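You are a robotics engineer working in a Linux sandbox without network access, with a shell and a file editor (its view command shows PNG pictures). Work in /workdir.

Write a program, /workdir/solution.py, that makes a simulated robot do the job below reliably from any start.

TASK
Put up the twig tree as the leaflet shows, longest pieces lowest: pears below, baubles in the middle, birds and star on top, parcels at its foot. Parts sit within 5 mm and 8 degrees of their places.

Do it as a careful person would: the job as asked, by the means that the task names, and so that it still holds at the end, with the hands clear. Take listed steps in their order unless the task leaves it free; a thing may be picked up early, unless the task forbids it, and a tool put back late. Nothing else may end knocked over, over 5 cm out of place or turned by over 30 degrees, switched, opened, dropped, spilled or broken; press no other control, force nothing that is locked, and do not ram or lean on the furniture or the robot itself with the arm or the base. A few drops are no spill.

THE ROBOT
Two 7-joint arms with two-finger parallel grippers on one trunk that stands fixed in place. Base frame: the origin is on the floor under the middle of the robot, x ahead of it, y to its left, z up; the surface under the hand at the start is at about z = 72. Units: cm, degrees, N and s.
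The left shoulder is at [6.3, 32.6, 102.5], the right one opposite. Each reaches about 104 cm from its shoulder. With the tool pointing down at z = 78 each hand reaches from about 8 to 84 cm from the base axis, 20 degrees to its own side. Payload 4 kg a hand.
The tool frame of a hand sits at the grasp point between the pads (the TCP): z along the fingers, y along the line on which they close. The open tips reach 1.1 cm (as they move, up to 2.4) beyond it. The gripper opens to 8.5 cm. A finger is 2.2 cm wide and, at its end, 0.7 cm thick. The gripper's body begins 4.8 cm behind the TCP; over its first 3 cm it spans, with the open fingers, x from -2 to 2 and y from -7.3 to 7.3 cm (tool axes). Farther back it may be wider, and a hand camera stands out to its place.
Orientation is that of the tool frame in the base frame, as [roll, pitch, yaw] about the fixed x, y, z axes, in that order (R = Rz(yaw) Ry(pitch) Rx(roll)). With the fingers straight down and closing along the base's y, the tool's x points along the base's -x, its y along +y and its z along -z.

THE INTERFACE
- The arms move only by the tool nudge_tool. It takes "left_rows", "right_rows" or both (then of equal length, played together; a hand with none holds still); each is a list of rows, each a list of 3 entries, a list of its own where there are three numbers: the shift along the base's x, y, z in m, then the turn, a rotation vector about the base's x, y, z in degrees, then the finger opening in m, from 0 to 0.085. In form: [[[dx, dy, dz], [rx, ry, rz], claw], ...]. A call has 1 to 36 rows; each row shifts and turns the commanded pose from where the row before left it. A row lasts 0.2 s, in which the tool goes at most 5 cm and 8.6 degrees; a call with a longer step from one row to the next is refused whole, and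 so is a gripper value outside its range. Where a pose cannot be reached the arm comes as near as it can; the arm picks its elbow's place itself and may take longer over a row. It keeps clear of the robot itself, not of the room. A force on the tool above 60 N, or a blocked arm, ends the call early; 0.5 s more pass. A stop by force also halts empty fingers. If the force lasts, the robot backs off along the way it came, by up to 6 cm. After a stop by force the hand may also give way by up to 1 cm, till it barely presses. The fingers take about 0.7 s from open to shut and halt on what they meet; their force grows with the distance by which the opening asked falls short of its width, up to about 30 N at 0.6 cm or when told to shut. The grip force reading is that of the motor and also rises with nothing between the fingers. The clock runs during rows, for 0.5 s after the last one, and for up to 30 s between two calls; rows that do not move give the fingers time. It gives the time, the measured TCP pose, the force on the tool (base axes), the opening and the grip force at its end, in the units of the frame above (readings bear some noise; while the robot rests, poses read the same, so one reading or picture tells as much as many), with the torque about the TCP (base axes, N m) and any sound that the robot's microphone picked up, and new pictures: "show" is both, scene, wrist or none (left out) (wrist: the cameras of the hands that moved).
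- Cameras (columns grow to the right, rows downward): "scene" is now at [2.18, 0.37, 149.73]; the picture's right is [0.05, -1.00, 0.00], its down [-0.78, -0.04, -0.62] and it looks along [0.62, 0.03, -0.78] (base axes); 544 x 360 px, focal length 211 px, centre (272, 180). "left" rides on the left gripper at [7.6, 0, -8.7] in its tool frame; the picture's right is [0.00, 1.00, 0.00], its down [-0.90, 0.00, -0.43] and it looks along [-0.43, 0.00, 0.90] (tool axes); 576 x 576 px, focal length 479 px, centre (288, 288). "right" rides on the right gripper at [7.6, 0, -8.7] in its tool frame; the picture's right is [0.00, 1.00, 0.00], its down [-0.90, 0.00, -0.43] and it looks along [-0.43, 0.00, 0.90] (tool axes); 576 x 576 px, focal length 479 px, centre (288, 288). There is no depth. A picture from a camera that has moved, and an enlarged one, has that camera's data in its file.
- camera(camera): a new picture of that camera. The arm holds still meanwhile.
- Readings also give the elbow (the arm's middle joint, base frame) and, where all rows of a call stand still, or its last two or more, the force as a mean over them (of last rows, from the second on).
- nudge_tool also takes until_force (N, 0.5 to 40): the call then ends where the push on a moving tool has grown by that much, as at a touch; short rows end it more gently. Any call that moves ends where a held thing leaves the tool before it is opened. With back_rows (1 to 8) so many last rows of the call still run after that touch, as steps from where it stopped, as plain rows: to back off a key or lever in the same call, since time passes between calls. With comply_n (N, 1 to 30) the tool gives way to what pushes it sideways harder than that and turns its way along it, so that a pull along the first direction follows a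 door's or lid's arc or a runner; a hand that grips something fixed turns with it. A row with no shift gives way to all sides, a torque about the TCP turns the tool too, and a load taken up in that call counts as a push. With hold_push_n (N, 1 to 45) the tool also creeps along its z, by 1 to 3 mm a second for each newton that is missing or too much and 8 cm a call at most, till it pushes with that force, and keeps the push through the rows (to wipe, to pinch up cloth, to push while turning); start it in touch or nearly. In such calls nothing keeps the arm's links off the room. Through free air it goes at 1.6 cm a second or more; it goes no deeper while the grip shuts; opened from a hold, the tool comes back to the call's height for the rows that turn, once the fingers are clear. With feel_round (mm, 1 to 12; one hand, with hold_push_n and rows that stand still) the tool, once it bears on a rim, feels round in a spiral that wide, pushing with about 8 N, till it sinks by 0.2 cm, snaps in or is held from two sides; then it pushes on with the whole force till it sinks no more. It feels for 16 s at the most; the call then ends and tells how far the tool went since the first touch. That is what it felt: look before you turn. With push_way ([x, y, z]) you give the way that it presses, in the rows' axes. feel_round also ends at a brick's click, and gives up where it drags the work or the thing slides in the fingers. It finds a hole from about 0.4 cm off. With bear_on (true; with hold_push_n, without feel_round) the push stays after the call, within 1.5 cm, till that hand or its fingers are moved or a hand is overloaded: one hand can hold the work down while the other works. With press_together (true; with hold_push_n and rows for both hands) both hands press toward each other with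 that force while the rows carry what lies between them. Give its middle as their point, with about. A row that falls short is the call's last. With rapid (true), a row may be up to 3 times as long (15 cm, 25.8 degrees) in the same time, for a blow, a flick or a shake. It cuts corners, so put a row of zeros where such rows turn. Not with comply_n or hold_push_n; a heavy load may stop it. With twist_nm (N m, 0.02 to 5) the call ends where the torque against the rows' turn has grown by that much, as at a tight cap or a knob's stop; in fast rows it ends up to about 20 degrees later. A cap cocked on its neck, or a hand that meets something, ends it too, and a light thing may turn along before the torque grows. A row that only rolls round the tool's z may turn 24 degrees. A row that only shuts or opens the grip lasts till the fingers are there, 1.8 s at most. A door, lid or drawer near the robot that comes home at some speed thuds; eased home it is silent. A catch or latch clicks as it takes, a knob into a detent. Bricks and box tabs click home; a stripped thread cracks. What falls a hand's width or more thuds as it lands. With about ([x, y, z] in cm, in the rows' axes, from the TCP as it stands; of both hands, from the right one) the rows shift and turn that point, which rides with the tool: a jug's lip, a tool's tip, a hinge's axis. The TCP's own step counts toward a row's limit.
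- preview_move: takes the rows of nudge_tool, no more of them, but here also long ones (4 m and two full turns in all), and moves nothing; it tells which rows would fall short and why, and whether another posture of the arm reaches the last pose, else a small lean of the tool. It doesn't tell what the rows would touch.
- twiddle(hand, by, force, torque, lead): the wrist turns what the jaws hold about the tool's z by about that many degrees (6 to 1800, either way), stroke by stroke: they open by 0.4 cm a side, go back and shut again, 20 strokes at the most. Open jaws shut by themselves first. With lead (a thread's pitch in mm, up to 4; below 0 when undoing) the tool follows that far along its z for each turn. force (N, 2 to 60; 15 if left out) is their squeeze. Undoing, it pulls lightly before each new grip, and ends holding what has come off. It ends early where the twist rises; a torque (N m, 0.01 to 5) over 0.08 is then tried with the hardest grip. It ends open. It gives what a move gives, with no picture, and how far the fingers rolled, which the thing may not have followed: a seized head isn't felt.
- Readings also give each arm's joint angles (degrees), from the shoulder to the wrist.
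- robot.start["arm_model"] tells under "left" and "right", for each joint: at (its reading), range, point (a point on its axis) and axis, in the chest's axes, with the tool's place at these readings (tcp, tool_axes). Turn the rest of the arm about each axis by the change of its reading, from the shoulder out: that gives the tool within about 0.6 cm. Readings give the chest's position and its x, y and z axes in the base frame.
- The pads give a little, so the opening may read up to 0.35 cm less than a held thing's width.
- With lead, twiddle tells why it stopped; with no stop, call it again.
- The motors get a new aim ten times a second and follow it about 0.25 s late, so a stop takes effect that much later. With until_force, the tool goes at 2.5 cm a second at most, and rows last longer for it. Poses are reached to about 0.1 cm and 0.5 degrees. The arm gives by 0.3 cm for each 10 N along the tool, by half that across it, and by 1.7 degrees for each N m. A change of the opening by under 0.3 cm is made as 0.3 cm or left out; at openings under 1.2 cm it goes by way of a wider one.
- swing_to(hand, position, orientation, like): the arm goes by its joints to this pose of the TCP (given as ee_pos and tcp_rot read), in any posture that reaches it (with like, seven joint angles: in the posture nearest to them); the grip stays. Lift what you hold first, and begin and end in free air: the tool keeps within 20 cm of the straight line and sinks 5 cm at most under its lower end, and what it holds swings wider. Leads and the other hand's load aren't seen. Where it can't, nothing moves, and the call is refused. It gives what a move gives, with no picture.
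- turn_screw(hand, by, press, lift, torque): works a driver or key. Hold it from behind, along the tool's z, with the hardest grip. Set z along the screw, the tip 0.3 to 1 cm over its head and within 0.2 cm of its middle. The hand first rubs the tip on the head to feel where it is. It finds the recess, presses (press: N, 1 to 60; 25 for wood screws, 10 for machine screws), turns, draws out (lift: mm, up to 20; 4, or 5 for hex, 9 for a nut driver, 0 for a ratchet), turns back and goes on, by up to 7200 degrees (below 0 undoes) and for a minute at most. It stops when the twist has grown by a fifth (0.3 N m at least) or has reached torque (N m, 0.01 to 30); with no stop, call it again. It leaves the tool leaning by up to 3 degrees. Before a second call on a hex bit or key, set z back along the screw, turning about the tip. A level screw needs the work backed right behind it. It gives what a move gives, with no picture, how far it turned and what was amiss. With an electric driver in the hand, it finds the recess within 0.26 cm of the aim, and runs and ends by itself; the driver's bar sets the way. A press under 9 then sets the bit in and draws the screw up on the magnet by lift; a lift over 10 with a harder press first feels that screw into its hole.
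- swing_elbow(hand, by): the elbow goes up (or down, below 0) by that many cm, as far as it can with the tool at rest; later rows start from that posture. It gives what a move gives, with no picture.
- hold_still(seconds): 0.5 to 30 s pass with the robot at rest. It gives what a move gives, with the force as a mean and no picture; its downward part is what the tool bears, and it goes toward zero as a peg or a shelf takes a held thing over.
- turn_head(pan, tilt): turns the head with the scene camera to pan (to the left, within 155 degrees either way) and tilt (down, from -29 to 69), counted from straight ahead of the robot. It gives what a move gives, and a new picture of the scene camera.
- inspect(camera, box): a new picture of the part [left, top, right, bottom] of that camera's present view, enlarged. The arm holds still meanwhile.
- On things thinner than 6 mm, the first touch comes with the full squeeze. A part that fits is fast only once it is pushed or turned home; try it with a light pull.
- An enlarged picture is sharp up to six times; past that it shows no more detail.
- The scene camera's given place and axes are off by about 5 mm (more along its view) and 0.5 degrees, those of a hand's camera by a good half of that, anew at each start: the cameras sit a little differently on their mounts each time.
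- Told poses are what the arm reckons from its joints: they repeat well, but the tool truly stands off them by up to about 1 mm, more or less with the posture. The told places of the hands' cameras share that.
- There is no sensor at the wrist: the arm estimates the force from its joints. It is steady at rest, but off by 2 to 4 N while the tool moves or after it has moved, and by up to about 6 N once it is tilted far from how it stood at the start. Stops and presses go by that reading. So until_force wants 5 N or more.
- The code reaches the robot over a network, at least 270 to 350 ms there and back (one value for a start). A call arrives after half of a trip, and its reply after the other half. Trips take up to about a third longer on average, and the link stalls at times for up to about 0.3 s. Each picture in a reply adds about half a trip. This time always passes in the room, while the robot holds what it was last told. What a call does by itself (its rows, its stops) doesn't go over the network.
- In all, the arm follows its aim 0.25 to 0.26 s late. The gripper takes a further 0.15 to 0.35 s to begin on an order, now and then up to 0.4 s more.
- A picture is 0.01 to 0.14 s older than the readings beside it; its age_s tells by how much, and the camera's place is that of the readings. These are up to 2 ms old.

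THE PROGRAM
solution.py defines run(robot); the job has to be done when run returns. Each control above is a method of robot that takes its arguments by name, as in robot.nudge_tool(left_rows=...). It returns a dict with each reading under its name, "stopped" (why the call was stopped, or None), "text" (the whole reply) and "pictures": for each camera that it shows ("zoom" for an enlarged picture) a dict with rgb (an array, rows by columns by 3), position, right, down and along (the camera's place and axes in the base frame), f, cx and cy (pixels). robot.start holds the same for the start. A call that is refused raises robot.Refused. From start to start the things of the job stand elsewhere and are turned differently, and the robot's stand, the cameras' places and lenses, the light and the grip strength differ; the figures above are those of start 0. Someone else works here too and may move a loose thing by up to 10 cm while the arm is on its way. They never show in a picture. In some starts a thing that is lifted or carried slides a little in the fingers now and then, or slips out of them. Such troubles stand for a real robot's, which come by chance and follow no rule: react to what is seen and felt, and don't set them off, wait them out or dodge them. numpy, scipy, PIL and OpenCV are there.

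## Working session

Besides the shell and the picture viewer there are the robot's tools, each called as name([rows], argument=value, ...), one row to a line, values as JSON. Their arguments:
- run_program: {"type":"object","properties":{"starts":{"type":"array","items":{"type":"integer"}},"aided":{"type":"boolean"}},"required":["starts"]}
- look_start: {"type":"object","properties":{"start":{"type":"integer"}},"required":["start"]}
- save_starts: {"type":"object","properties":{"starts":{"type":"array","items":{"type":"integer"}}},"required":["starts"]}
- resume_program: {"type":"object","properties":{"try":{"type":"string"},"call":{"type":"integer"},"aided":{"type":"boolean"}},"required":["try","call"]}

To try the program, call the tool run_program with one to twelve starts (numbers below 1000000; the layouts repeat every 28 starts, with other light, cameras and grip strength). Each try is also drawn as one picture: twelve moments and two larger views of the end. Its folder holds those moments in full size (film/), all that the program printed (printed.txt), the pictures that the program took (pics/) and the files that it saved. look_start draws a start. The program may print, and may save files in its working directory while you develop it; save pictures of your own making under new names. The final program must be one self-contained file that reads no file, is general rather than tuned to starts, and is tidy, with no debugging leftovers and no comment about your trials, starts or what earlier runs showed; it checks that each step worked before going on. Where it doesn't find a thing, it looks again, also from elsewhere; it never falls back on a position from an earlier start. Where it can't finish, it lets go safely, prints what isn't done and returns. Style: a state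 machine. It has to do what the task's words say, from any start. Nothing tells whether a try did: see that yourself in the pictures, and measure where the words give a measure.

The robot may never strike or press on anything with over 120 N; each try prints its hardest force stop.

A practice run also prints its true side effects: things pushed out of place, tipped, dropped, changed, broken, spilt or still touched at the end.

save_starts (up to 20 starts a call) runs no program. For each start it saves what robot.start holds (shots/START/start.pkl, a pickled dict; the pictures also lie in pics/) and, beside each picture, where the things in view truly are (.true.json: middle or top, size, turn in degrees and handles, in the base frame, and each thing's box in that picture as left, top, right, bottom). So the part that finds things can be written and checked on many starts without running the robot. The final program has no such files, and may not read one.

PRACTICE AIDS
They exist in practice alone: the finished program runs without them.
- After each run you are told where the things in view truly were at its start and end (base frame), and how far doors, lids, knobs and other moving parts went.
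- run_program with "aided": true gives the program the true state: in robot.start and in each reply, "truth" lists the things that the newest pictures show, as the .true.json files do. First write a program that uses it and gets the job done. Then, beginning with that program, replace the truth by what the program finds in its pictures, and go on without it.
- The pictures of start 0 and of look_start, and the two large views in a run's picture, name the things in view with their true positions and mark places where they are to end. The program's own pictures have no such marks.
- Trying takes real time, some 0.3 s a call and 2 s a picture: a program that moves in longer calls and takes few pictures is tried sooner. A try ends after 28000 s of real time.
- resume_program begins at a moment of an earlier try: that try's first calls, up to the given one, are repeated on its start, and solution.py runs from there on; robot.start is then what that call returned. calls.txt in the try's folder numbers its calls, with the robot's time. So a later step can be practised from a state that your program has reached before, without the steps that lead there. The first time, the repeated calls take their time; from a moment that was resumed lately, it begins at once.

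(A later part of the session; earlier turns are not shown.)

```bash
cd /workdir; cat src/i_work.py
```

```text
# ---------------------------------------------------------------------------
# What the two arms can do: move about, look, take, hand over, seat and put down.
# ---------------------------------------------------------------------------

CONFIRMED, DOUBTFUL, GLIMPSE = 0.5, 0.4, 25
GUARD = 12.0


class Astray(Trouble):
    """A thing is not where it was thought to be."""

    def __init__(self, thing):
        super().__init__(f"the {thing.kind.name} is not where it was")
        self.thing = thing


def must(stopped):
    if stopped:
        raise Trouble(f"a move was stopped: {stopped}")


class Worker:
    """The two arms at work in the scene."""

    def __init__(self, robot):
        self.arms = left, right = [Arm(robot, "left"), Arm(robot, "right")]
        left.other, right.other = right, left
        self.scene = Scene()
        self.planner = Planner(self.scene, self.arms)
        self.aim = None

    # Moving.

    def route(self, arm, goal, then=(), tries=None):
        """A way to the goal, if the other arm leaves the hand room there and at the pose that follows."""
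        other = Clutter(arm.other.clouds(), free=True)
        if min(other.hand_room(arm, tool) for tool in [goal, *then[:1]]) < 1.5:
            return None
        return Router(arm, goal, self.scene.clutter(more=arm.other.clouds())).route(then, tries)

    def drive(self, arm, route):
        """Goes along a route, with a rest at each corner. The elbow is swung where a leg asks for it."""
        path = []
        for posture, leg in route:
            if path and (posture is not None or not leg):
                must(arm.play(path))
                DEV.log("drive", arm.name, len(path), gap(arm.tool, path[-1]), arm.joints, round(arm.swivel(arm.joints)))  #D
                off, askew = gap(arm.tool, path[-1])
                if off > 0.8 or askew > 3:
                    raise Trouble(f"the {arm.name} arm fell short of its aim")
                path = []
            if posture is not None:
                arm.set_elbow(posture)
            path += path[-1:] + leg

    def travel(self, arm, goal, then=(), make_way=True):
        """Takes the hand to a pose. If there is no way, the other arm and then this one go home first."""
        self.aim = arm, goal
        for parked in [None] + [arm.other] * make_way + [arm]:
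            if parked:
                self.park(parked)
            route = self.route(arm, goal, then, tries=22 if make_way and not parked else None)
            if route:
                return self.drive(arm, route)
        raise Trouble(f"the {arm.name} arm finds no way")

    def park(self, arm):
        """Takes the arm to its home, in its usual posture."""
        if gap(arm.tool, arm.home)[0] < 1 and abs(arm.swivel(arm.joints) - SWIVEL) < 20:
            return
        route = self.route(arm, arm.home)
        if route:
            return self.drive(arm, route)
        DEV.log("swing home", arm.name)  #D
        above = shifted(arm.tool, max(106 - arm.tool[2, 3], 0) * EZ + 0.4 * (arm.home - arm.tool)[:3, 3] * [1, 1, 0])
        route = self.route(arm, above)
        if route:
            self.drive(arm, route)
        arm.swing(shifted(arm.home, 8 * EZ))
        must(arm.slide(arm.home, 4))

    def back_off(self, arm):
        """Draws the hand back or up, whichever is clearer."""
        clutter = self.scene.clutter(more=arm.other.clouds())
        ways = [shifted(arm.tool, LIFT * EZ), backed(arm.tool, LIFT)][::1 if arm.load else -1]
        arm.slide(max(ways, key=lambda way: round(min(clutter.hand_room(arm, t) for t in glide(arm.tool, way, 1.2)), 1)),
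                  1.0, until_force=25)

    # Looking.

    def view_from(self, arm, points, distances, azimuths, elevations, across=(0, 0, 0)):
        """Takes the hand's camera to where it sees these points, from one of these sides (the first are preferred),
        looking across a direction if it can. Tells whether it got there."""
        sides = list(itertools.product(distances, azimuths, elevations))
        eyes = [points.mean(0) + distance * bearing(azimuth, elevation) for distance, azimuth, elevation in sides]
        costs = [0.05 * abs(distance - distances[0]) + 0.04 * abs(elevation - elevations[0])
                 + 2 * (bearing(azimuth, elevation) @ across) ** 2 for distance, azimuth, elevation in sides]
        for tool in itertools.islice(self.planner.viewpoints(arm, points, eyes, costs), 0, 40, 3):
            route = self.route(arm, tool, tries=22)
            if route:
                self.aim = arm, tool
                self.drive(arm, route)
                return True
        return False

    def views_around(self, centre, distance=28, elevations=(65, 50, 80, 35)):
        """Pictures of a place from four sides, by the empty hands that get there."""
        views, points = [], centre + np.vstack([square(3, 0), square(7, 0)])
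        for side in (135, 45, -45, -135):
            for arm in sorted(self.arms, key=lambda arm: -arm.side * (centre[1] + 0.15 * side)):
                if not arm.load and self.view_from(arm, points, (distance, distance + 7), side + np.arange(-40, 41, 20), elevations):
                    views.append(arm.picture())
                    break
        return views

    def survey_views(self, round_):
        """Pictures of the whole table, each round from other places."""
        views, nudge = [], np.array([(0, 0, 0), (5, -7, -3), (-3, 5, 2)][round_ % 3])
        for arm in self.arms:
            self.park(arm.other)
            for k, x in enumerate((36, 48, 60, 70)):
                for y in (46, 28, 10)[::-1 if k % 2 else 1]:
                    lean = turn(EY * -(15 if x + nudge[0] > 62 else 0))
                    stations = (pose(nudge * [1, arm.side, 1] + (x, y * arm.side, z), lean @ DOWN) for z in (100, 107))
                    clutter = self.scene.clutter()
                    routes = (self.route(arm, s, tries=12) for s in stations if clutter.hand_room(arm, s) > 2)
                    route = next(filter(None, routes), None)
                    if route:
                        self.drive(arm, route)
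                        views.append(arm.picture())
        return views

    def confirm(self, thing, views, slack=None):
        """Fits a resting thing anew. Tells whether it is there, or None if the views show too little of it."""
        slack = slack or ((0.4, 0.4, 0.06, 0.3, 0.3, 8) if thing.upright else (0.4, 0.4, 0.08, 4, 4, 8))
        body = Body(*thing.solid, best_views(views, *thing.solid, 4), slack)
        locate([body], self.scene.solids([thing]))
        if body.seen < GLIMPSE:
            return None
        if body.score > CONFIRMED:
            thing.pose = thing.kind.like(body.pose, thing.pose)
        return body.score > CONFIRMED

    def take_stock(self, views, low, high, top=82):
        """Checks what is known to lie in a part of the table against new pictures, and looks there for what is missing."""
        scene = self.scene
        low, high = np.maximum(low, scene.table[0]), np.minimum(high, scene.table[1])
        for thing in [scene.base] * bool(scene.base) + [t for t in scene.things if t.kind in RACKS] + scene.loose:
            if (low < thing.centre[:2]).all() and (thing.centre[:2] < high).all() and self.confirm(thing, views) is False:
                self.find_again(thing, views, low - 10 * thing.kind.flat, high + 10 * thing.kind.flat)
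        for wanted, bottom, top in (([BASE] + RACKS, 73, 77.5), ([LEAFLET], 73, 80), (PARTS, 72.15, top)):
            wanted = self.missing(wanted)
            if wanted:
                found = search(views, (*low, bottom), (*high, top), scene.table, wanted, scene.things)
                DEV.log("found", [(t.kind.name, round(t.merit, 2), t.pose[:3, 3]) for t in found], "of", len(wanted))  #D
                scene.add(found)

    def find_again(self, thing, views, low, high):
        """Forgets a part that is gone from its place; the base or a rack is followed to its new place."""
        scene = self.scene
        if not thing.kind.flat:
            return scene.things.remove(thing)
        riders = scene.tree if thing is scene.base else [thing]
        known = [other for other in scene.things if other.kind.flat and other not in riders]
        for found in search(views, (*low, 73), (*high, 77.5), scene.table, [thing.kind], known):
            motion = found.pose @ inv(thing.pose)
            for rider in riders:
                rider.pose = motion @ rider.pose

    def missing(self, kinds):
        kinds = list(kinds)
        for thing in self.scene.things + [arm.load for arm in self.arms if arm.load]:
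            if thing.kind in kinds:
                kinds.remove(thing.kind)
        return kinds

    def calibrate(self):
        """Finds how the hands' cameras sit, and the large things on the table. Returns pictures of the table."""
        for arm in self.arms:
            arm.swing(pose((40, 42 * arm.side, 100), DOWN))
        finger_views = []
        for arm in self.arms:
            arm.grip(3.0)
            finger_views.append(arm.picture())
            arm.mount = mount_by_fingers(finger_views[-1])
            arm.grip(8.5)
        views = self.survey_views(0)
        table = self.scene.table = table_outline(views)
        large = search(views, (*table[0], 73), (*table[1], 77.5), table, [BASE] + RACKS, [])
        refine_mounts(self.arms, finger_views, views, large)
        self.scene.add(large)
        return views

    def held_body(self, arm, views):
        """What the arm holds, ready to be fitted: the pads fix it across, but it may have slid and turned along them."""
        if not arm.holds_on():
            raise Trouble(f"the {arm.load.kind.name} has slipped out")
        across, askew = (0.04, 0.6) if arm.hold.flush else (0.08, 5.0)
        return Body(arm.load.kind.shape, arm.tool @ inv(arm.hold.squared()), views, (0.25, across, 0.25, askew, 6, askew),
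                    arm.tool[:3, :3], arm.hold.spot)

    @staticmethod
    def bearer_body(step, views):
        """The part that a step's part goes on, ready to be fitted. The joints below it leave it some play."""
        bearer, joint = step.parent.part, step.offset[:3, 3]
        slack = (0.25, 0.25, 0.1, 0.4, 0.4, 2) if bearer.kind is BASE else (0.3, 0.3, 0.15, 1, 1, 3)
        return Body(bearer.kind.shape, levelled(bearer.pose, joint), views, slack, pivot=joint)

    def measure(self, arm, views, step=None):
        """Finds how a part sits in the arm's hand and, for a step, where its place is. Tells whether the part fits well."""
        bodies = [self.held_body(arm, views)] + ([self.bearer_body(step, views)] if step else [])
        locate(bodies, self.scene.solids([step and step.parent.part]), [view for view in views if view.hand is not arm])
        if step and bodies[1].score > DOUBTFUL:
            step.parent.part.pose = bodies[1].pose
        elif step and bodies[1].seen > 2 * GLIMPSE:
            raise Astray(step.parent.part)
        if bodies[0].score > DOUBTFUL:
            arm.hold = arm.hold.found_at(inv(arm.load.kind.like(bodies[0].pose, bodies[0].first)) @ arm.tool)
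        return bodies[0].score > DOUBTFUL

    # Handling.

    @staticmethod
    def close_in(arm, grasp):
        """Brings the open fingers in along their length."""
        near = backed(grasp, 4)
        must(arm.play(glide(arm.tool, near, 1) + glide(near, grasp, 0.5), until_force=GUARD))

    @staticmethod
    def close_on(arm, thing, hold):
        """Shuts the fingers, and checks by their opening that they have the thing."""
        arm.grip(0)
        DEV.log("grip", arm.name, thing.kind.name, hold.width, arm.width, arm.force)  #D
        if not max(hold.width - 0.5, 0.2) < arm.width < hold.width + 0.5:
            arm.grip(hold.gape)
            raise Trouble(f"the fingers missed the {thing.kind.name}")
        arm.load, arm.hold = thing, hold

    def let_go(self, arm, back=STANDOFF):
        """Opens the fingers and draws them back."""
        arm.grip(arm.hold.gape)
        arm.load = None
        must(arm.slide(backed(arm.tool, back), 1.5))

    def take(self, pick):
        """Looks at a thing from near by and grips it. Does nothing, and tells so, if it lies otherwise than planned."""
        _, arm, thing, hold = pick
        planned = thing.pose @ hold.tool
        arm.opening = hold.gape
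        self.travel(arm, backed(planned, STANDOFF), [planned, shifted(planned, LIFT * EZ)])
        if not self.confirm(thing, [arm.picture(thing.centre, thing.kind.shape.radius + 2)]):
            raise Astray(thing)
        grasp = lifted_clear(thing.pose @ hold.tool, hold.width, hold.gape, TABLE + 0.12)
        if gap(grasp, planned)[0] > 0.5 or gap(grasp, planned)[1] > 6:
            return False
        self.close_in(arm, grasp)
        self.close_on(arm, thing, hold.found_at(inv(thing.pose) @ grasp))
        return True

    def lift(self, arm):
        self.scene.things.remove(arm.load)
        first = shifted(arm.tool, 2 * EZ)
        must(arm.play(glide(arm.tool, first, 0.5) + glide(first, shifted(arm.tool, LIFT * EZ), 1.3)))

    def draw_base(self, arm, site):
        """Takes most of the weight off the held base, draws it to the site and lets go."""
        base, start = self.scene.base, arm.tool
        end = shifted(start, (site - base.pose[:3, 3]) * [1, 1, 0])
        up, over = shifted(start, 0.7 * EZ), shifted(end, 0.7 * EZ)
        arm.play(glide(start, up, 0.3) + glide(up, over, 0.8) + glide(over, end, 0.3) + [end] * 2)
        self.scene.move_tree(pose((arm.tool - start)[:3, 3] * [1, 1, 0]))
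        self.let_go(arm, STANDOFF + 3)
        if not self.confirm(base, [arm.picture()], (0.6, 0.6, 0.06, 0.2, 0.2, 8)):
            raise Astray(base)

    def hand_over(self, giver, exchange):
        taker, thing, taken = giver.other, giver.load, exchange.taken
        shape, meeting = thing.kind.shape, exchange.place @ giver.hold.tool
        self.travel(giver, meeting, [backed(meeting, STANDOFF)])
        self.measure(giver, [giver.picture()])
        taker.opening = taken.gape
        planned = giver.load_pose @ taken.tool
        self.travel(taker, backed(planned, STANDOFF), make_way=False)
        views = [taker.picture(apply(giver.load_pose, shape.centre), shape.radius + 1.5), giver.picture()]
        body = Body(shape, giver.load_pose, views, (0.25, 0.25, 0.25, 5, 5, 5), pivot=giver.hold.spot)
        locate([body], self.scene.solids(), views[1:])
        if body.score < DOUBTFUL or not giver.holds_on():
            raise Trouble(f"the {thing.kind.name} is not held as it should be")
        place = thing.kind.like(body.pose, body.first)
        giver.hold = giver.hold.found_at(inv(place) @ views[1].pose @ inv(CAMERA @ giver.mount))
        grasp = place @ taken.tool
        giving_hand = Clutter([(apply(place @ giver.hold.tool, gripper(giver.width).skin(0.6)), 0.0)], free=True)
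        if min(giving_hand.room(gripper(taken.gape), backed(grasp, by)) for by in (0, 2, 4)) < 0.1:
            raise Trouble(f"the {thing.kind.name} has moved too close to the fingers that hold it")
        self.close_in(taker, grasp)
        self.close_on(taker, thing, taken)
        self.let_go(giver)

    def watch(self, arm, step):
        """Takes the other hand to where it sees the joint from the side. Tells whether it could."""
        joint = apply(step.place, (0, 0, 0.3))
        points = np.vstack([joint + ring(1.0, 0.3, 6), joint + ring(1.0, step.depth + 0.6, 6)])
        own_sight = unit(joint - (arm.tool @ CAMERA)[:3, 3])
        return self.view_from(arm.other, points, (26, 32, 21), range(0, 360, 15), (18, 28, 38, 48), own_sight)

    @staticmethod
    def joint_views(arm, step, watched):
        middle = apply(step.place, step.kind.shape.centre * [0.6, 0, 0.5])
        return [arm.picture()] + ([arm.other.picture(middle, 0.6 * step.kind.shape.radius + 2.5)] if watched else [])

    def seat(self, arm, step):
        """Lines the held part up over its place by sight, pushes it home and lets go. Returns pictures of the result."""
        def over(height):
            return shifted(step.place @ arm.hold.tool, height * EZ)

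        def off_by(height):
            return gap(arm.load_pose, shifted(step.place, height * EZ))

        part, hover, misses = arm.load, step.depth + 0.6, 0
        self.travel(arm, over(LIFT), [over(0)])
        self.measure(arm, [arm.picture()], step)
        must(arm.slide(over(hover), 0.5, until_force=GUARD))
        watched = self.watch(arm, step)
        for _ in range(8):
            if not self.measure(arm, self.joint_views(arm, step, watched), step):
                raise Trouble(f"the {part.kind.name} is not held as it should be")
            off, askew = off_by(hover)
            DEV.log("hover", show(inv(shifted(step.place, hover * EZ)) @ arm.load_pose))  #D
            if self.scene.clutter().room(gripper(arm.hold.gape), over(0), table=False) < -0.05:
                raise Trouble(f"the {part.kind.name} has slid so that the fingers would not fit in")
            if off < 0.25 and askew < 2.5:
                home = self.push_home(arm, step, feel=misses > 0)
                if home and self.measure(arm, self.joint_views(arm, step, watched), step) and off_by(0)[0] < 0.25:
                    break
                misses += 1
                must(arm.slide(shifted(arm.tool, (over(hover) - arm.tool)[2, 3] * EZ), 0.4))
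            must(arm.slide(over(hover), 0.5))
        else:
            raise Trouble(f"the {part.kind.name} does not go in")
        part.pose, part.upright = arm.load_pose, True
        self.scene.things.append(part)
        self.let_go(arm, 5)
        return self.joint_views(arm, step, watched)

    @staticmethod
    def push_home(arm, step, feel):
        """Lowers the held part into its joint; on the rim it may feel round for the hole. Tells whether it went in."""
        seat = step.place @ arm.hold.tool
        start = shifted(seat, (step.depth + 0.4) * EZ)
        stopped = arm.play([start] * 2 + glide(start, shifted(seat, -0.08 * EZ), 0.2), until_force=8)
        DEV.log("push", stopped, show(inv(step.place) @ arm.load_pose), arm.force)  #D
        if stopped and feel and step.kind not in ORNAMENTS and arm.tool[2, 3] - seat[2, 3] > 0.15:
            arm.play([arm.tool] * 2, hold_push_n=8, feel_round=4, push_way=[0, 0, -1])
            DEV.log("feel", show(inv(step.place) @ arm.load_pose), arm.force, DEV.reply["text"][:300])  #D
        return arm.tool[2, 3] - seat[2, 3] < 0.2

    def sits_right(self, part, step, views):
        """Fits a part, and the one that bears it, to the pictures. Tells whether it sits in its place."""
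        bodies = [Body(*part.solid, views, (0.25, 0.25, 0.2, 3, 3, 3), pivot=(0, 0, 0)), self.bearer_body(step, views)]
        locate(bodies, self.scene.solids([part, step.parent.part]), views[1:])
        for thing, body in zip((part, step.parent.part), bodies):
            if body.score > DOUBTFUL:
                thing.pose = thing.kind.like(body.pose, thing.pose)
        DEV.log("SITS", part.kind.name, show(inv(step.place) @ part.kind.like(part.pose, step.place)))  #D
        return bodies[0].score > DOUBTFUL and step.takes(part.pose)

    def inspect_tree(self):
        """Looks at the tree from all round. What no longer sits in its place is looked for, and counts as loose again."""
        scene = self.scene
        top = max(part.centre[2] for part in scene.tree) + 4
        middle = np.r_[scene.base.pose[:2, 3], (TABLE + top) / 2]
        views = self.views_around(middle, 30, (35, 45, 25, 55))
        if self.confirm(scene.base, views, (0.3, 0.3, 0.1, 0.3, 0.3, 3)) is False:
            self.find_again(scene.base, views, middle[:2] - 22, middle[:2] + 22)
        for step in scene.steps[1:]:
            if step.part:
                step.part.pose = step.kind.like(step.place, step.part.pose)
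                there = self.confirm(step.part, views, (0.25, 0.25, 0.2, 2, 2, 3))
                DEV.log("INSPECT", step.kind.name, there, show(inv(step.place) @ step.kind.like(step.part.pose, step.place)))  #D
                step.sound = there is None or there and step.takes(step.part.pose)
        for step in scene.steps[:0:-1]:
            if step.part and not step.sound and not any(above.part and above.parent is step for above in scene.steps):
                step.part = None
        self.take_stock(views, middle[:2] - 16, middle[:2] + 16, top + 2)

    def put_down(self, arm, site):
        hold, place = self.planner.resting_place(arm, site)
        thing, tool = arm.load, place @ hold.tool
        self.travel(arm, shifted(tool, LIFT * EZ), [tool])
        arm.slide(shifted(tool, -0.1 * EZ), 0.5, until_force=6)
        if not arm.holds_on():
            raise Trouble(f"the {thing.kind.name} has slipped out")
        thing.pose, thing.upright = place, place[2, 2] > 0.99
        self.scene.add([thing])
        self.let_go(arm)
        if not self.confirm(thing, [arm.picture(thing.centre, thing.kind.shape.radius + 2)]):
            raise Astray(thing)
```

```bash
cd /workdir; cat src/d_find.py; cat tools/load.py; cat tools/common.py; cat tools/dev.py
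```

```text
# ---------------------------------------------------------------------------
# Finding things: paints in the pictures, their evidence in space, and a search for each kind's pose.
# ---------------------------------------------------------------------------

SURE = 0.42
TABLE_TINT = np.array([-0.1, 0.24])
# Paint, weight, then the mean and the spread of (magenta, warmth, brightness), taken against the table's.
PALETTE = [
    (PLAIN, 20, -0.005, 0.015, 0.0, 0.018, 0.03, 0.1), (PLAIN, 8, 0.02, -0.04, 0.1, 0.016, 0.032, 0.12),
    (PLAIN, 6, 0.01, 0.0, -0.3, 0.021, 0.042, 0.2), (PLAIN, 0.5, -0.01, 0.1, -0.8, 0.03, 0.08, 0.4),
    (BARK, 1.4, 0.13, -0.02, -0.3, 0.028, 0.07, 0.25), (BARK, 0.8, 0.12, 0.13, -1.0, 0.04, 0.1, 0.35),
    (GOLD, 0.3, -0.25, 0.23, 0.45, 0.09, 0.16, 0.2), (GOLD, 0.4, -0.41, 0.7, -0.28, 0.11, 0.17, 0.3),
    (GOLD, 0.4, -0.88, 1.4, -0.72, 0.2, 0.25, 0.3),
    (WHITE, 1, 0.06, -0.23, 0.6, 0.035, 0.04, 0.2), (WHITE, 1, 0.0, -0.14, -0.03, 0.045, 0.045, 0.22),
    (RED, 0.3, 1.3, 0.9, -0.63, 0.25, 0.2, 0.35), (RED, 0.3, 0.85, 0.44, 0.06, 0.2, 0.15, 0.25),
    (BLUE, 0.2, 0.01, -0.88, 0.36, 0.08, 0.2, 0.2), (BLUE, 0.3, 0.03, -1.37, -0.69, 0.1, 0.28, 0.4),
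    (PURPLE, 0.3, 1.0, -0.6, -0.2, 0.2, 0.1, 0.5),
    (GREEN, 2, -0.52, -0.19, -0.15, 0.09, 0.05, 0.2), (GREEN, 0.3, -0.4, -0.15, -0.7, 0.15, 0.08, 0.4),
    (WOOD, 2, -0.035, 0.2, 0.4, 0.025, 0.055, 0.13), (WOOD, 0.4, -0.13, 0.04, 0.44, 0.05, 0.07, 0.09),
    (WOOD, 0.5, -0.06, 0.36, -0.23, 0.03, 0.08, 0.3), (BLACK, 1, 0.07, -0.33, -0.5, 0.04, 0.05, 0.35),
]
TINT_LOW, TINT_STEP, TINT_CELLS = np.array([-1.3, -1.9, -2.2]), np.array([0.015, 0.03, 0.08]), (190, 124, 42)


@functools.cache
def paint_table():
    """The likeliest paint for each cell of the tint space."""
    axes = np.ix_(*[low + step * (np.arange(n) + 0.5) for low, step, n in zip(TINT_LOW, TINT_STEP, TINT_CELLS)])
    best, table = np.zeros(TINT_CELLS), np.zeros(TINT_CELLS, np.uint8)
    for paint, weight, *numbers in PALETTE:
        far = sum(((axis - mean) / spread) ** 2 for axis, mean, spread in zip(axes, numbers, numbers[3:]))
        odds = weight / np.prod(numbers[3:]) * (1 + far / 10) ** -6.5
        table[odds > best] = paint
        best = np.maximum(best, odds)
    return table


def tints(view):
    """Each pixel's magenta, warmth and brightness, against those of the table in the same picture."""
    logs = np.log(cv2.GaussianBlur(view.rgb.astype(np.float32), (0, 0), 0.8) + 4)
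    tint = cv2.transform(logs, np.array([[1, -2, 1], [1, 0, -1], [1 / 3, 1 / 3, 1 / 3]], np.float32))
    sample = tint[::6, ::6].reshape(-1, 3)
    sample = sample[(np.abs(sample[:, :2] - TABLE_TINT) < [0.14, 0.15]).all(1)]
    return tint - (np.median(sample, axis=0) if len(sample) > 200 else np.r_[TABLE_TINT, 4.8]).astype(np.float32)


def silhouette(view, solids, margin):
    """The pixels that these (shape, pose) cover, and so many more around them."""
    covered = np.zeros(view.rgb.shape[:2], np.uint8)
    for shape, place in solids:
        for points in (apply(place, solid) for solid in shape.solids):
            if view.local(points)[:, 2].min() > 1:
                loop = cv2.convexHull(view.project(points).astype(np.int32))
                cv2.fillConvexPoly(covered, loop, 1)
                cv2.polylines(covered, [loop], True, 1, 2 * margin + 1)
    return covered > 0


def paint_map(view, table=None, known=()):
    """The paint at each pixel; UNSEEN on the robot, beyond the table's outline and on known things."""
    cells = np.clip((tints(view) - TINT_LOW) / TINT_STEP, 0, np.subtract(TINT_CELLS, 1)).astype(np.intp)
    paints = paint_table()[cells[..., 0], cells[..., 1], cells[..., 2]]
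    paints[silhouette(view, view.masks, 4)] = UNSEEN
    racks = [(shape, place) for shape, place in known if WOOD in shape.paints]
    if racks:
        paints[(paints == WOOD) & ~silhouette(view, racks, 3)] = GOLD
    for shape, place in known:
        covered = silhouette(view, [(shape, place)], 2)
        if covered.any():
            paints[covered & np.isin(paints, list({WHITE, *shape.paints} - {PLAIN, WOOD}))] = UNSEEN
    if table is not None:
        coarse = np.stack(np.meshgrid(*[np.arange(2, n, 4) for n in view.size]), -1)
        beyond = table_margin(table, view.on_level(coarse, TABLE)) < 0
        paints[beyond.repeat(4, 0).repeat(4, 1)[:view.size[1], :view.size[0]]] = UNSEEN
    return paints


def tally(views, maps, corner, step, nx, ny):
    """How many views show each paint at each cell of a level grid."""
    counts = np.zeros((UNSEEN, ny * nx), np.float32)
    for view, paints in zip(views, maps):
        lens = np.array([[view.f, 0, view.centre[0]], [0, view.f, view.centre[1]], [0, 0, 1]])
        warp = lens @ np.column_stack([view.pose[0, :3] * step, view.pose[1, :3] * step, view.local(corner)])
        layer = cv2.warpPerspective(paints, warp, (nx, ny), flags=cv2.INTER_NEAREST | cv2.WARP_INVERSE_MAP,
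                                    borderValue=UNSEEN).ravel()
        seen = np.flatnonzero(layer != UNSEEN)
        counts[layer[seen], seen] += 1
    return counts.reshape(UNSEEN, ny, nx)


def table_outline(views):
    """The near right and far left corner of the table top, as far as the views show it."""
    def extent(lines):
        return np.median([np.flatnonzero(line)[[0, -1]] for line in lines if line.any()], axis=0).astype(int)

    corner = np.array([0, -80, TABLE])
    counts = tally(views, [paint_map(view) for view in views], corner, 0.5, 260, 320)
    labels, count = ndimage.label(ndimage.binary_opening(counts[PLAIN] > 0.5 * counts.sum(0), np.ones((5, 5))))
    if not count:
        raise Trouble("the table is not to be seen")
    top = labels == 1 + np.bincount(labels.ravel())[1:].argmax()
    near, far = extent(top)
    return corner[:2] + 0.5 * np.column_stack([(near, far), extent(top.T[near + 6:near + 30])])


def table_margin(table, points):
    """How far inside the table's outline these points are."""
    return np.minimum(points[..., :2] - table[0], table[1] - points[..., :2]).min(-1)


class Volume:
    """For each paint and each small cell of a box: how well the views agree that the cell has that paint."""

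    STEP = 0.3

    def __init__(self, views, low, high, table, known=()):
        self.views, self.low, self.known = list(views), np.asarray(low, float), list(known)
        nx, ny, nz = self.cells = np.ceil((high - self.low) / self.STEP).astype(int)
        self.evidence = np.zeros((UNSEEN, nz, ny, nx), np.int8)
        self._peaks = {}
        maps = [paint_map(view, table, [thing.solid for thing in known]) for view in views]
        for k in range(nz):
            corner = self.low + k * self.STEP * EZ
            counts = tally(views, maps, corner, self.STEP, nx, ny)
            seen = counts.sum(0)
            votes = 0.8 * counts + 0.2 * seen - 1.2 * counts[PLAIN]
            votes[STEEL] = 0.7 * counts[WHITE] + 0.3 * seen
            if corner[2] > TABLE + 2.4:
                votes[BARK] -= 1.2 * counts[WOOD]
            self.evidence[:, k] = 100 * votes / (seen + 0.3)

    def peaks(self, paint, width):
        """Places where a lump of this paint, about so wide, stands out; the clearest first."""
        if (paint, width) not in self._peaks:
            size = (int(width / self.STEP) | 1,) * 2
            smooth = np.array([cv2.blur(layer.astype(np.int16), size) for layer in self.evidence[paint]])
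            smooth = (smooth[:-2] + smooth[1:-1] + smooth[2:]) // 3
            cells = np.argwhere(smooth > 25)
            cells = cells[np.argsort(-smooth[tuple(cells.T)])]
            places, found = self.low + self.STEP * (cells[:, ::-1] + EZ), []
            while len(places) and len(found) < 150:
                found.append(places[0])
                places = places[(((places - places[0]) * [1, 1, 0.5]) ** 2).sum(1) > max(width, 1.2) ** 2]
            found = np.reshape(found, (-1, 3))
            for shape, place in (thing.solid for thing in self.known):
                found = found[shape.heights(apply(inv(place), found)) > 0.2]
            self._peaks[paint, width] = found
        return self._peaks[paint, width]

    def score(self, kind, rots, origins):
        """The mean evidence at the kind's probes, for stacks of rotations and origins."""
        spots = (np.reshape(rots, (-1, 3)).astype(np.float32) @ (kind.probes.T / self.STEP)).reshape(*rots.shape[:-1], -1)
        spots += ((origins - self.low) / self.STEP + 0.5)[..., None].astype(np.float32)
        sunk = np.maximum(TABLE - self.low[2] - self.STEP * (spots[..., 2, :].min(-1) - 0.5), 0)
        index = kind.probe_paints.astype(np.int32)
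        for k in (2, 1, 0):
            index = index * int(self.cells[k]) + spots[..., k, :].clip(0, self.cells[k] - 1).astype(np.int32)
        return self.evidence.take(index).mean(-1) / 100 - 0.3 * sunk

    def guesses(self, kind, count, level=None):
        """Rough poses for things of this kind, the likeliest first; upright ones if a level is given."""
        rng, upright = np.random.default_rng(0), level is not None
        anchor, paint, width = kind.anchor
        tried = np.array([turn(EZ * yaw) for yaw in range(0, 360, 6)])
        if not upright:
            tried = all_turns(3000 if kind.shape.radius > 3 else 300)
        rots, origins = [], []
        for place in self.peaks(paint, width)[:20 * count]:
            at = place - tried @ anchor
            if upright:
                at[:, 2] = level
            best = np.argsort(-self.score(kind, tried, at))[:5]
            rots, origins = rots + list(tried[best]), origins + list(at[best])
        if not rots:
            return []
        rots, origins = np.array(rots), np.array(origins)
        freedom = np.array([1, 1, 0, 0, 0, 1] if upright else [1] * 6) * np.repeat([1, 1.5 / kind.shape.radius], 3)
        for size in np.geomspace(0.5 * max(width, 1.0), 0.08, 10):
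            steps = rng.normal(size=(32, 6)) * freedom * size * (np.arange(32) > 0)[:, None]
            new_rots = Rotation.from_rotvec(steps[:, 3:]).as_matrix() @ rots[:, None]
            new_origins = (origins + rots @ kind.shape.centre)[:, None] + steps[:, :3] - new_rots @ kind.shape.centre
            scores = self.score(kind, new_rots, new_origins)
            rows = np.argsort(-scores.max(1))[:max(20 * count, int(0.8 * len(rots)))]
            pick = rows, scores[rows].argmax(1)
            rots, origins, scores = new_rots[pick], new_origins[pick], scores[pick]
        guesses = []
        for place, score in zip(map(pose, origins, rots), scores):
            rivals = [other for other in guesses if np.linalg.norm(apply(place, anchor) - apply(other, anchor)) < 2 * width + 1]
            if score > 0.15 and len(rivals) < 3 - upright and all(kind.apart(place, other) > 1.5 for other in rivals):
                guesses.append(place)
        return guesses[:count]


@functools.cache
def all_turns(count):
    return Rotation.random(count, random_state=0).as_matrix()


def best_views(views, shape, place, count):
    """The views that show most of a shape at this pose, at the largest size."""
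    points = apply(place, shape.points[::max(1, len(shape.points) // 24)])
    shown = []
    for view in views:
        inside = view.inside(view.project(points))
        share = (inside & ~view.hidden(points)).mean() if inside.any() else 0
        shown.append(share ** 2 * view.scale(points.mean(0)))
    return [views[k] for k in np.argsort(shown)[::-1][:count] if shown[k] > 0.1 * max(shown)]


def sighting(volume, kind, place, upright, reaches):
    """A thing fitted to the volume's views from this pose on. An upright one is given more credit."""
    body = Body(kind.shape, place, best_views(volume.views, kind.shape, place, 5), UPRIGHT if upright else FREE)
    fit([body], reaches, [thing.solid for thing in volume.known])
    colour = volume.score(kind, body.pose[:3, :3], body.pose[:3, 3])
    sunk = max(TABLE - 0.2 - apply(body.pose, kind.shape.firm_points)[:, 2].min(), 0)
    thing = Thing(kind, body.pose, (body.score + 0.08 * upright - sunk) * np.sqrt(max(colour, 0)), upright)
    thing.dev = (body.score, colour)  #D
    return thing


def jolted(kind, place, upright, rng):
    """The pose, moved and turned a little at random; now and then also rolled about the thing's length."""
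    step = rng.normal(size=6) * ([1, 1, 0, 0, 0, 1] if upright else 1) * np.repeat([0.25, 12], 3)
    middle = kind.probes.mean(0)
    length = np.linalg.svd(kind.probes - middle)[2][0]
    roll = rng.uniform(-180, 180) if not upright and rng.random() < 0.5 else 0
    return shifted(place @ pose(middle, turn(roll * length)) @ pose(rot=turn(step[3:])) @ pose(-middle), step[:3])


def find(volume, wanted):
    """Things of the wanted kinds (a kind may be listed twice), the best founded first; some may be missing."""
    def chosen():
        missing, found = list(wanted), []
        for thing in sorted(seen, key=lambda thing: -thing.merit):
            if thing.kind in missing and thing.merit > 0.2 and not any(map(thing.overlaps, volume.known + found)):
                missing.remove(thing.kind)
                found.append(thing)
        return found

    seen, rng = [], np.random.default_rng(0)
    for kind in dict.fromkeys(wanted):
        standing = TABLE - kind.shape.points[:, 2].min()
        reaches = (1.5, 0.8, 0.4, 0.2) if kind.flat else (0.8, 0.5, 0.3, 0.15)
        for level in (standing,) if kind.flat else (standing, RACK_TOP, None):
            count = (2 if level else 4) * wanted.count(kind) + 2
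            seen += [sighting(volume, kind, place, bool(level), reaches) for place in volume.guesses(kind, count, level)]
    for thing in chosen():
        for k in range(0 if thing.merit > 0.7 else 3 if thing.merit > 0.55 else 18):
            upright = thing.upright and (thing.kind.flat or k % 3 == 0)
            place = jolted(thing.kind, thing.pose, upright, rng)
            seen.append(sighting(volume, thing.kind, place, upright, (0.8, 0.5, 0.3, 0.15)))
            thing = max(thing, seen[-1], key=lambda thing: thing.merit)
    DEV.seen = seen  #D
    return chosen()


def search(views, low, high, table, wanted, known):
    """Finds the wanted things in a box. What is found for sure is masked, and the rest is looked for again."""
    found, missing = [], list(wanted)
    while missing:
        more = find(Volume(views, low, high, table, known + found), missing)
        sure = [thing for thing in more if thing.merit > SURE]
        if not sure:
            return found + more
        found += sure
        for thing in sure:
            missing.remove(thing.kind)
    return found


MOUNT_SLACK = (0.4, 0.4, 0.6, 0.5, 0.5, 0.5)


def mount_by_fingers(view):
    """How a hand's camera really sits on its mount, from a view of its own fingers."""
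    view.masks, found = [], []
    for offset in itertools.product((0, -0.4, 0.4), (0, -0.4, 0.4), (0,)):
        view.pose = view.told @ pose(offset)
        fingers = Body(finger_shape(view.width), view.tool, [view], FIXED)
        fit([fingers], (0.5, 0.3, 0.2, 0.1, 0.05, 0.03), loose=[([view], MOUNT_SLACK)], count=300)
        found.append((fingers.score, view.pose))
        if fingers.score > 0.88:
            break
    score, view.pose = max(found, key=lambda pair: pair[0])
    DEV.log("fingers", score, len(found))  #D
    return inv(view.told) @ view.pose


def refine_mounts(arms, finger_views, views, things):
    """Makes the two hand cameras agree, by their own fingers and by large things that both see."""
    bodies = [Body(finger_shape(view.width), view.tool, [view], FIXED) for view in finger_views]
    for thing in things:
        sights = [best_views([v for v in views if v.hand is arm], *thing.solid, 5) for arm in arms]
        bodies.append(Body(*thing.solid, sum(sights, []), UPRIGHT))
    groups = [([v for v in finger_views + views if v.hand is arm], MOUNT_SLACK) for arm in arms]
    for arm, correction in zip(arms, fit(bodies, (0.2, 0.1, 0.06, 0.04), loose=groups, count=300)):
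        arm.mount = arm.mount @ correction
    for thing, body in zip(things, bodies[len(finger_views):]):
        thing.pose = body.pose
exec(open('/workdir/tools/common.py').read()); exec(open('/workdir/tools/shapefit.py').read())
class FakeRobot:
    class Refused(Exception): pass
    def __init__(s,n=3): s.start=pickle.load(open(f'/workdir/shots/{n}/start.pkl','rb'))
def arms(n=3):
    r=FakeRobot(n); L,R=Arm(r,'left'),Arm(r,'right'); L.other,R.other=R,L; return {'left':L,'right':R}
ARMS=arms()
def records(d):
    out=[]
    with open(f'/workdir/runs/{d}/log.pkl','rb') as f:
        while True:
            try: out.append(pickle.load(f))
            except EOFError: return out
def mkview(r,mount=None):
    a=ARMS[r['hand']]; o=a.other; o.joints,o.tool,o.width=r['ojoints'],r['otool'],r['owidth']; T=r['told']
    v=View(dict(rgb=cv2.imdecode(r['jpg'],1),position=T[:3,3],along=T[:3,2],down=T[:3,1],f=r['f'],cx=r['centre'][0]+.5,cy=r['centre'][1]+.5),r['mount'] if mount is None else mount,a,[(gripper(r['width']),r['tool'])]+o.masks())
    v.tool,v.width=r['tool'],r['width']; return v
def views_of(d): return [mkview(r[2]) for r in records(d) if r[0]=='view']
import pickle,json,sys,time,glob,os
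os.environ.setdefault('OPENBLAS_NUM_THREADS','1')
for _f in sorted(glob.glob('/workdir/src/[a-z]_*.py')):
    exec(compile(open(_f).read(),_f,'exec'))
np.set_printoptions(precision=3,suppress=True,linewidth=170)
def draw(view,items,sz=None,gamma=0.75,spacing=3,others=()):
    im=(255*(view.rgb/255.)**gamma).astype(np.uint8); k=1
    if sz: k=sz/im.shape[0]; im=cv2.resize(im,None,fx=k,fy=k,interpolation=cv2.INTER_AREA if k<1 else cv2.INTER_CUBIC)
    cols=[(0,255,255),(255,0,255),(0,255,0),(255,0,0)]
    for i,(sh,T) in enumerate(items):
        o=Outline(sh,T,view,spacing/k,[x for j,x in enumerate(items) if j!=i]+list(others))
        for p in ((view.project(apply(T,o.points))+0.5)*k-0.5).round().astype(int):
            if 0<=p[0]<im.shape[1] and 0<=p[1]<im.shape[0]: im[p[1],p[0]]=cols[i%4]
    return im
def sheet(ims,cols=4,name='a',labels=None):
    ims=[i.copy() for i in ims]
    if labels:
        for im,l in zip(ims,labels): cv2.putText(im,str(l),(4,14),0,0.45,(255,255,0),1)
    H=max(i.shape[0] for i in ims); W=max(i.shape[1] for i in ims)
    ims=[np.pad(i,((0,H-i.shape[0]),(0,W-i.shape[1]),(0,0))) for i in ims]
    while len(ims)%cols: ims.append(np.zeros_like(ims[0]))
    cv2.imwrite(f'/workdir/view/{name}.png',np.vstack([np.hstack(ims[i:i+cols]) for i in range(0,len(ims),cols)])[...,::-1])
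def triang(views,pix):
    A=np.zeros((3,3));b=np.zeros(3)
    for v,p in zip(views,pix):
        r=v.ray(p); M=np.eye(3)-np.outer(r,r); A+=M; b+=M@v.eye
    X=np.linalg.solve(A,b); return X,[float(np.linalg.norm(np.cross(v.ray(p),X-v.eye)).round(3)) for v,p in zip(views,pix)]
class _Dev:
    def log(s,*a): pass
    def view(s,v): pass
    def dump(s,r): pass
DEV=_Dev()
def crop(view,things,sz=200,pad=1.25,others=()):
    sh,T=things[0]; c=apply(T,sh.centre); r=max(sh.radius*pad,2.2)*view.scale(c); p=view.project(c); k=sz/(2*r)
    M=np.array([[k,0,sz/2-k*p[0]],[0,k,sz/2-k*p[1]]]); im=cv2.warpAffine((255*(view.rgb/255.)**0.75).astype(np.uint8),M,(sz,sz),flags=cv2.INTER_CUBIC if k>1 else cv2.INTER_LINEAR)
    for i,(sh,T) in enumerate(things):
        o=Outline(sh,T,view,3/k,list(others)+[x for j,x in enumerate(things) if j!=i])
        for q in (view.project(apply(T,o.points))*k+M[:,2]).round().astype(int):
            if 0<=q.min() and q.max()<sz: im[q[1],q[0]]=[(0,255,255),(255,0,255),(0,255,0)][i%3]
    return im
import pickle,time,traceback
np.set_printoptions(precision=2,suppress=True,linewidth=200)
def show(T): return np.r_[T[:3,3],turn_vector(T[:3,:3])]
class Dev:
    def __init__(s): s.out=None; s.n=0; s.clock=0; s.calls=0; s.on=True
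    def log(s,*a):
        if not s.on: return
        if s.out is None: s.out=open('out.txt','w'); s.t0=time.time()
        print(f'[{s.calls} {s.clock:.0f}s r{time.time()-s.t0:.0f} c{time.process_time():.0f}]',*a,file=s.out,flush=True)
    def dump(s,rec):
        if not s.on: return
        with open('log.pkl','ab') as f: pickle.dump(rec,f)
    def view(s,v):
        v.n=s.n; s.n+=1; a=v.hand
        s.dump(('view',v.n,dict(call=s.calls,hand=a.name,told=v.told,mount=a.mount,f=v.f,centre=v.centre,tool=v.tool,width=v.width,otool=a.other.tool,owidth=a.other.width,ojoints=a.other.joints,joints=a.joints,jpg=cv2.imencode('.png',v.rgb)[1] if KEEP else None)))
KEEP=True
DEV=Dev()
_call=Arm.call
def _logged(self,control,**kw):
    r=_call(self,control,**kw); DEV.calls+=1; DEV.clock=r.get('clock',DEV.clock); DEV.reply=r
    if r.get('stopped'): DEV.log('  stopped:',self.name,r['stopped'],self.force)
    for l in r.get('text','').split('\n'):
        if 'sound' in l.lower() or 'short' in l.lower(): DEV.log('  text:',l[:200])
    return r
Arm.call=_logged
_locate=locate
def _name(shape):
    for k in set(PARTS+RACKS+[BASE,LEAFLET]):
        if k.shape is shape: return k.name
def locate(bodies,others=(),loose=(),sweep=3.0):
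    rec=dict(call=DEV.calls,bodies=[(_name(b.shape),b.first,b.sway,b.pivot,[v.n for v in b.views]) for b in bodies],others=[(_name(s),p) for s,p in others],loose=[v.n for v in loose],cams={v.n:v.pose for b in bodies for v in b.views})
    t=time.process_time(); _locate(bodies,others,loose,sweep); rec['out']=[(b.pose,b.score) for b in bodies]; rec['outcams']={v.n:v.pose for b in bodies for v in b.views}; DEV.dump(('locate',DEV.calls,rec))
    f=lambda a:'['+' '.join(f'{x:.2f}'.replace('0.','.') for x in a[:3])+' '+' '.join(f'{x:.1f}' for x in a[3:])+']'
    DEV.log('loc',f'{time.process_time()-t:.1f}s',*[f"| {_name(b.shape)} "+' '.join(f'v{v.n}:{h.mean():.2f}/{len(h)}' for v,h in b.hits.items())+' '+f(show(inv(b.first)@b.pose)) for b in bodies],*['cam'+f(show(inv(rec['cams'][v.n])@v.pose)) for v in loose[:1]])
```

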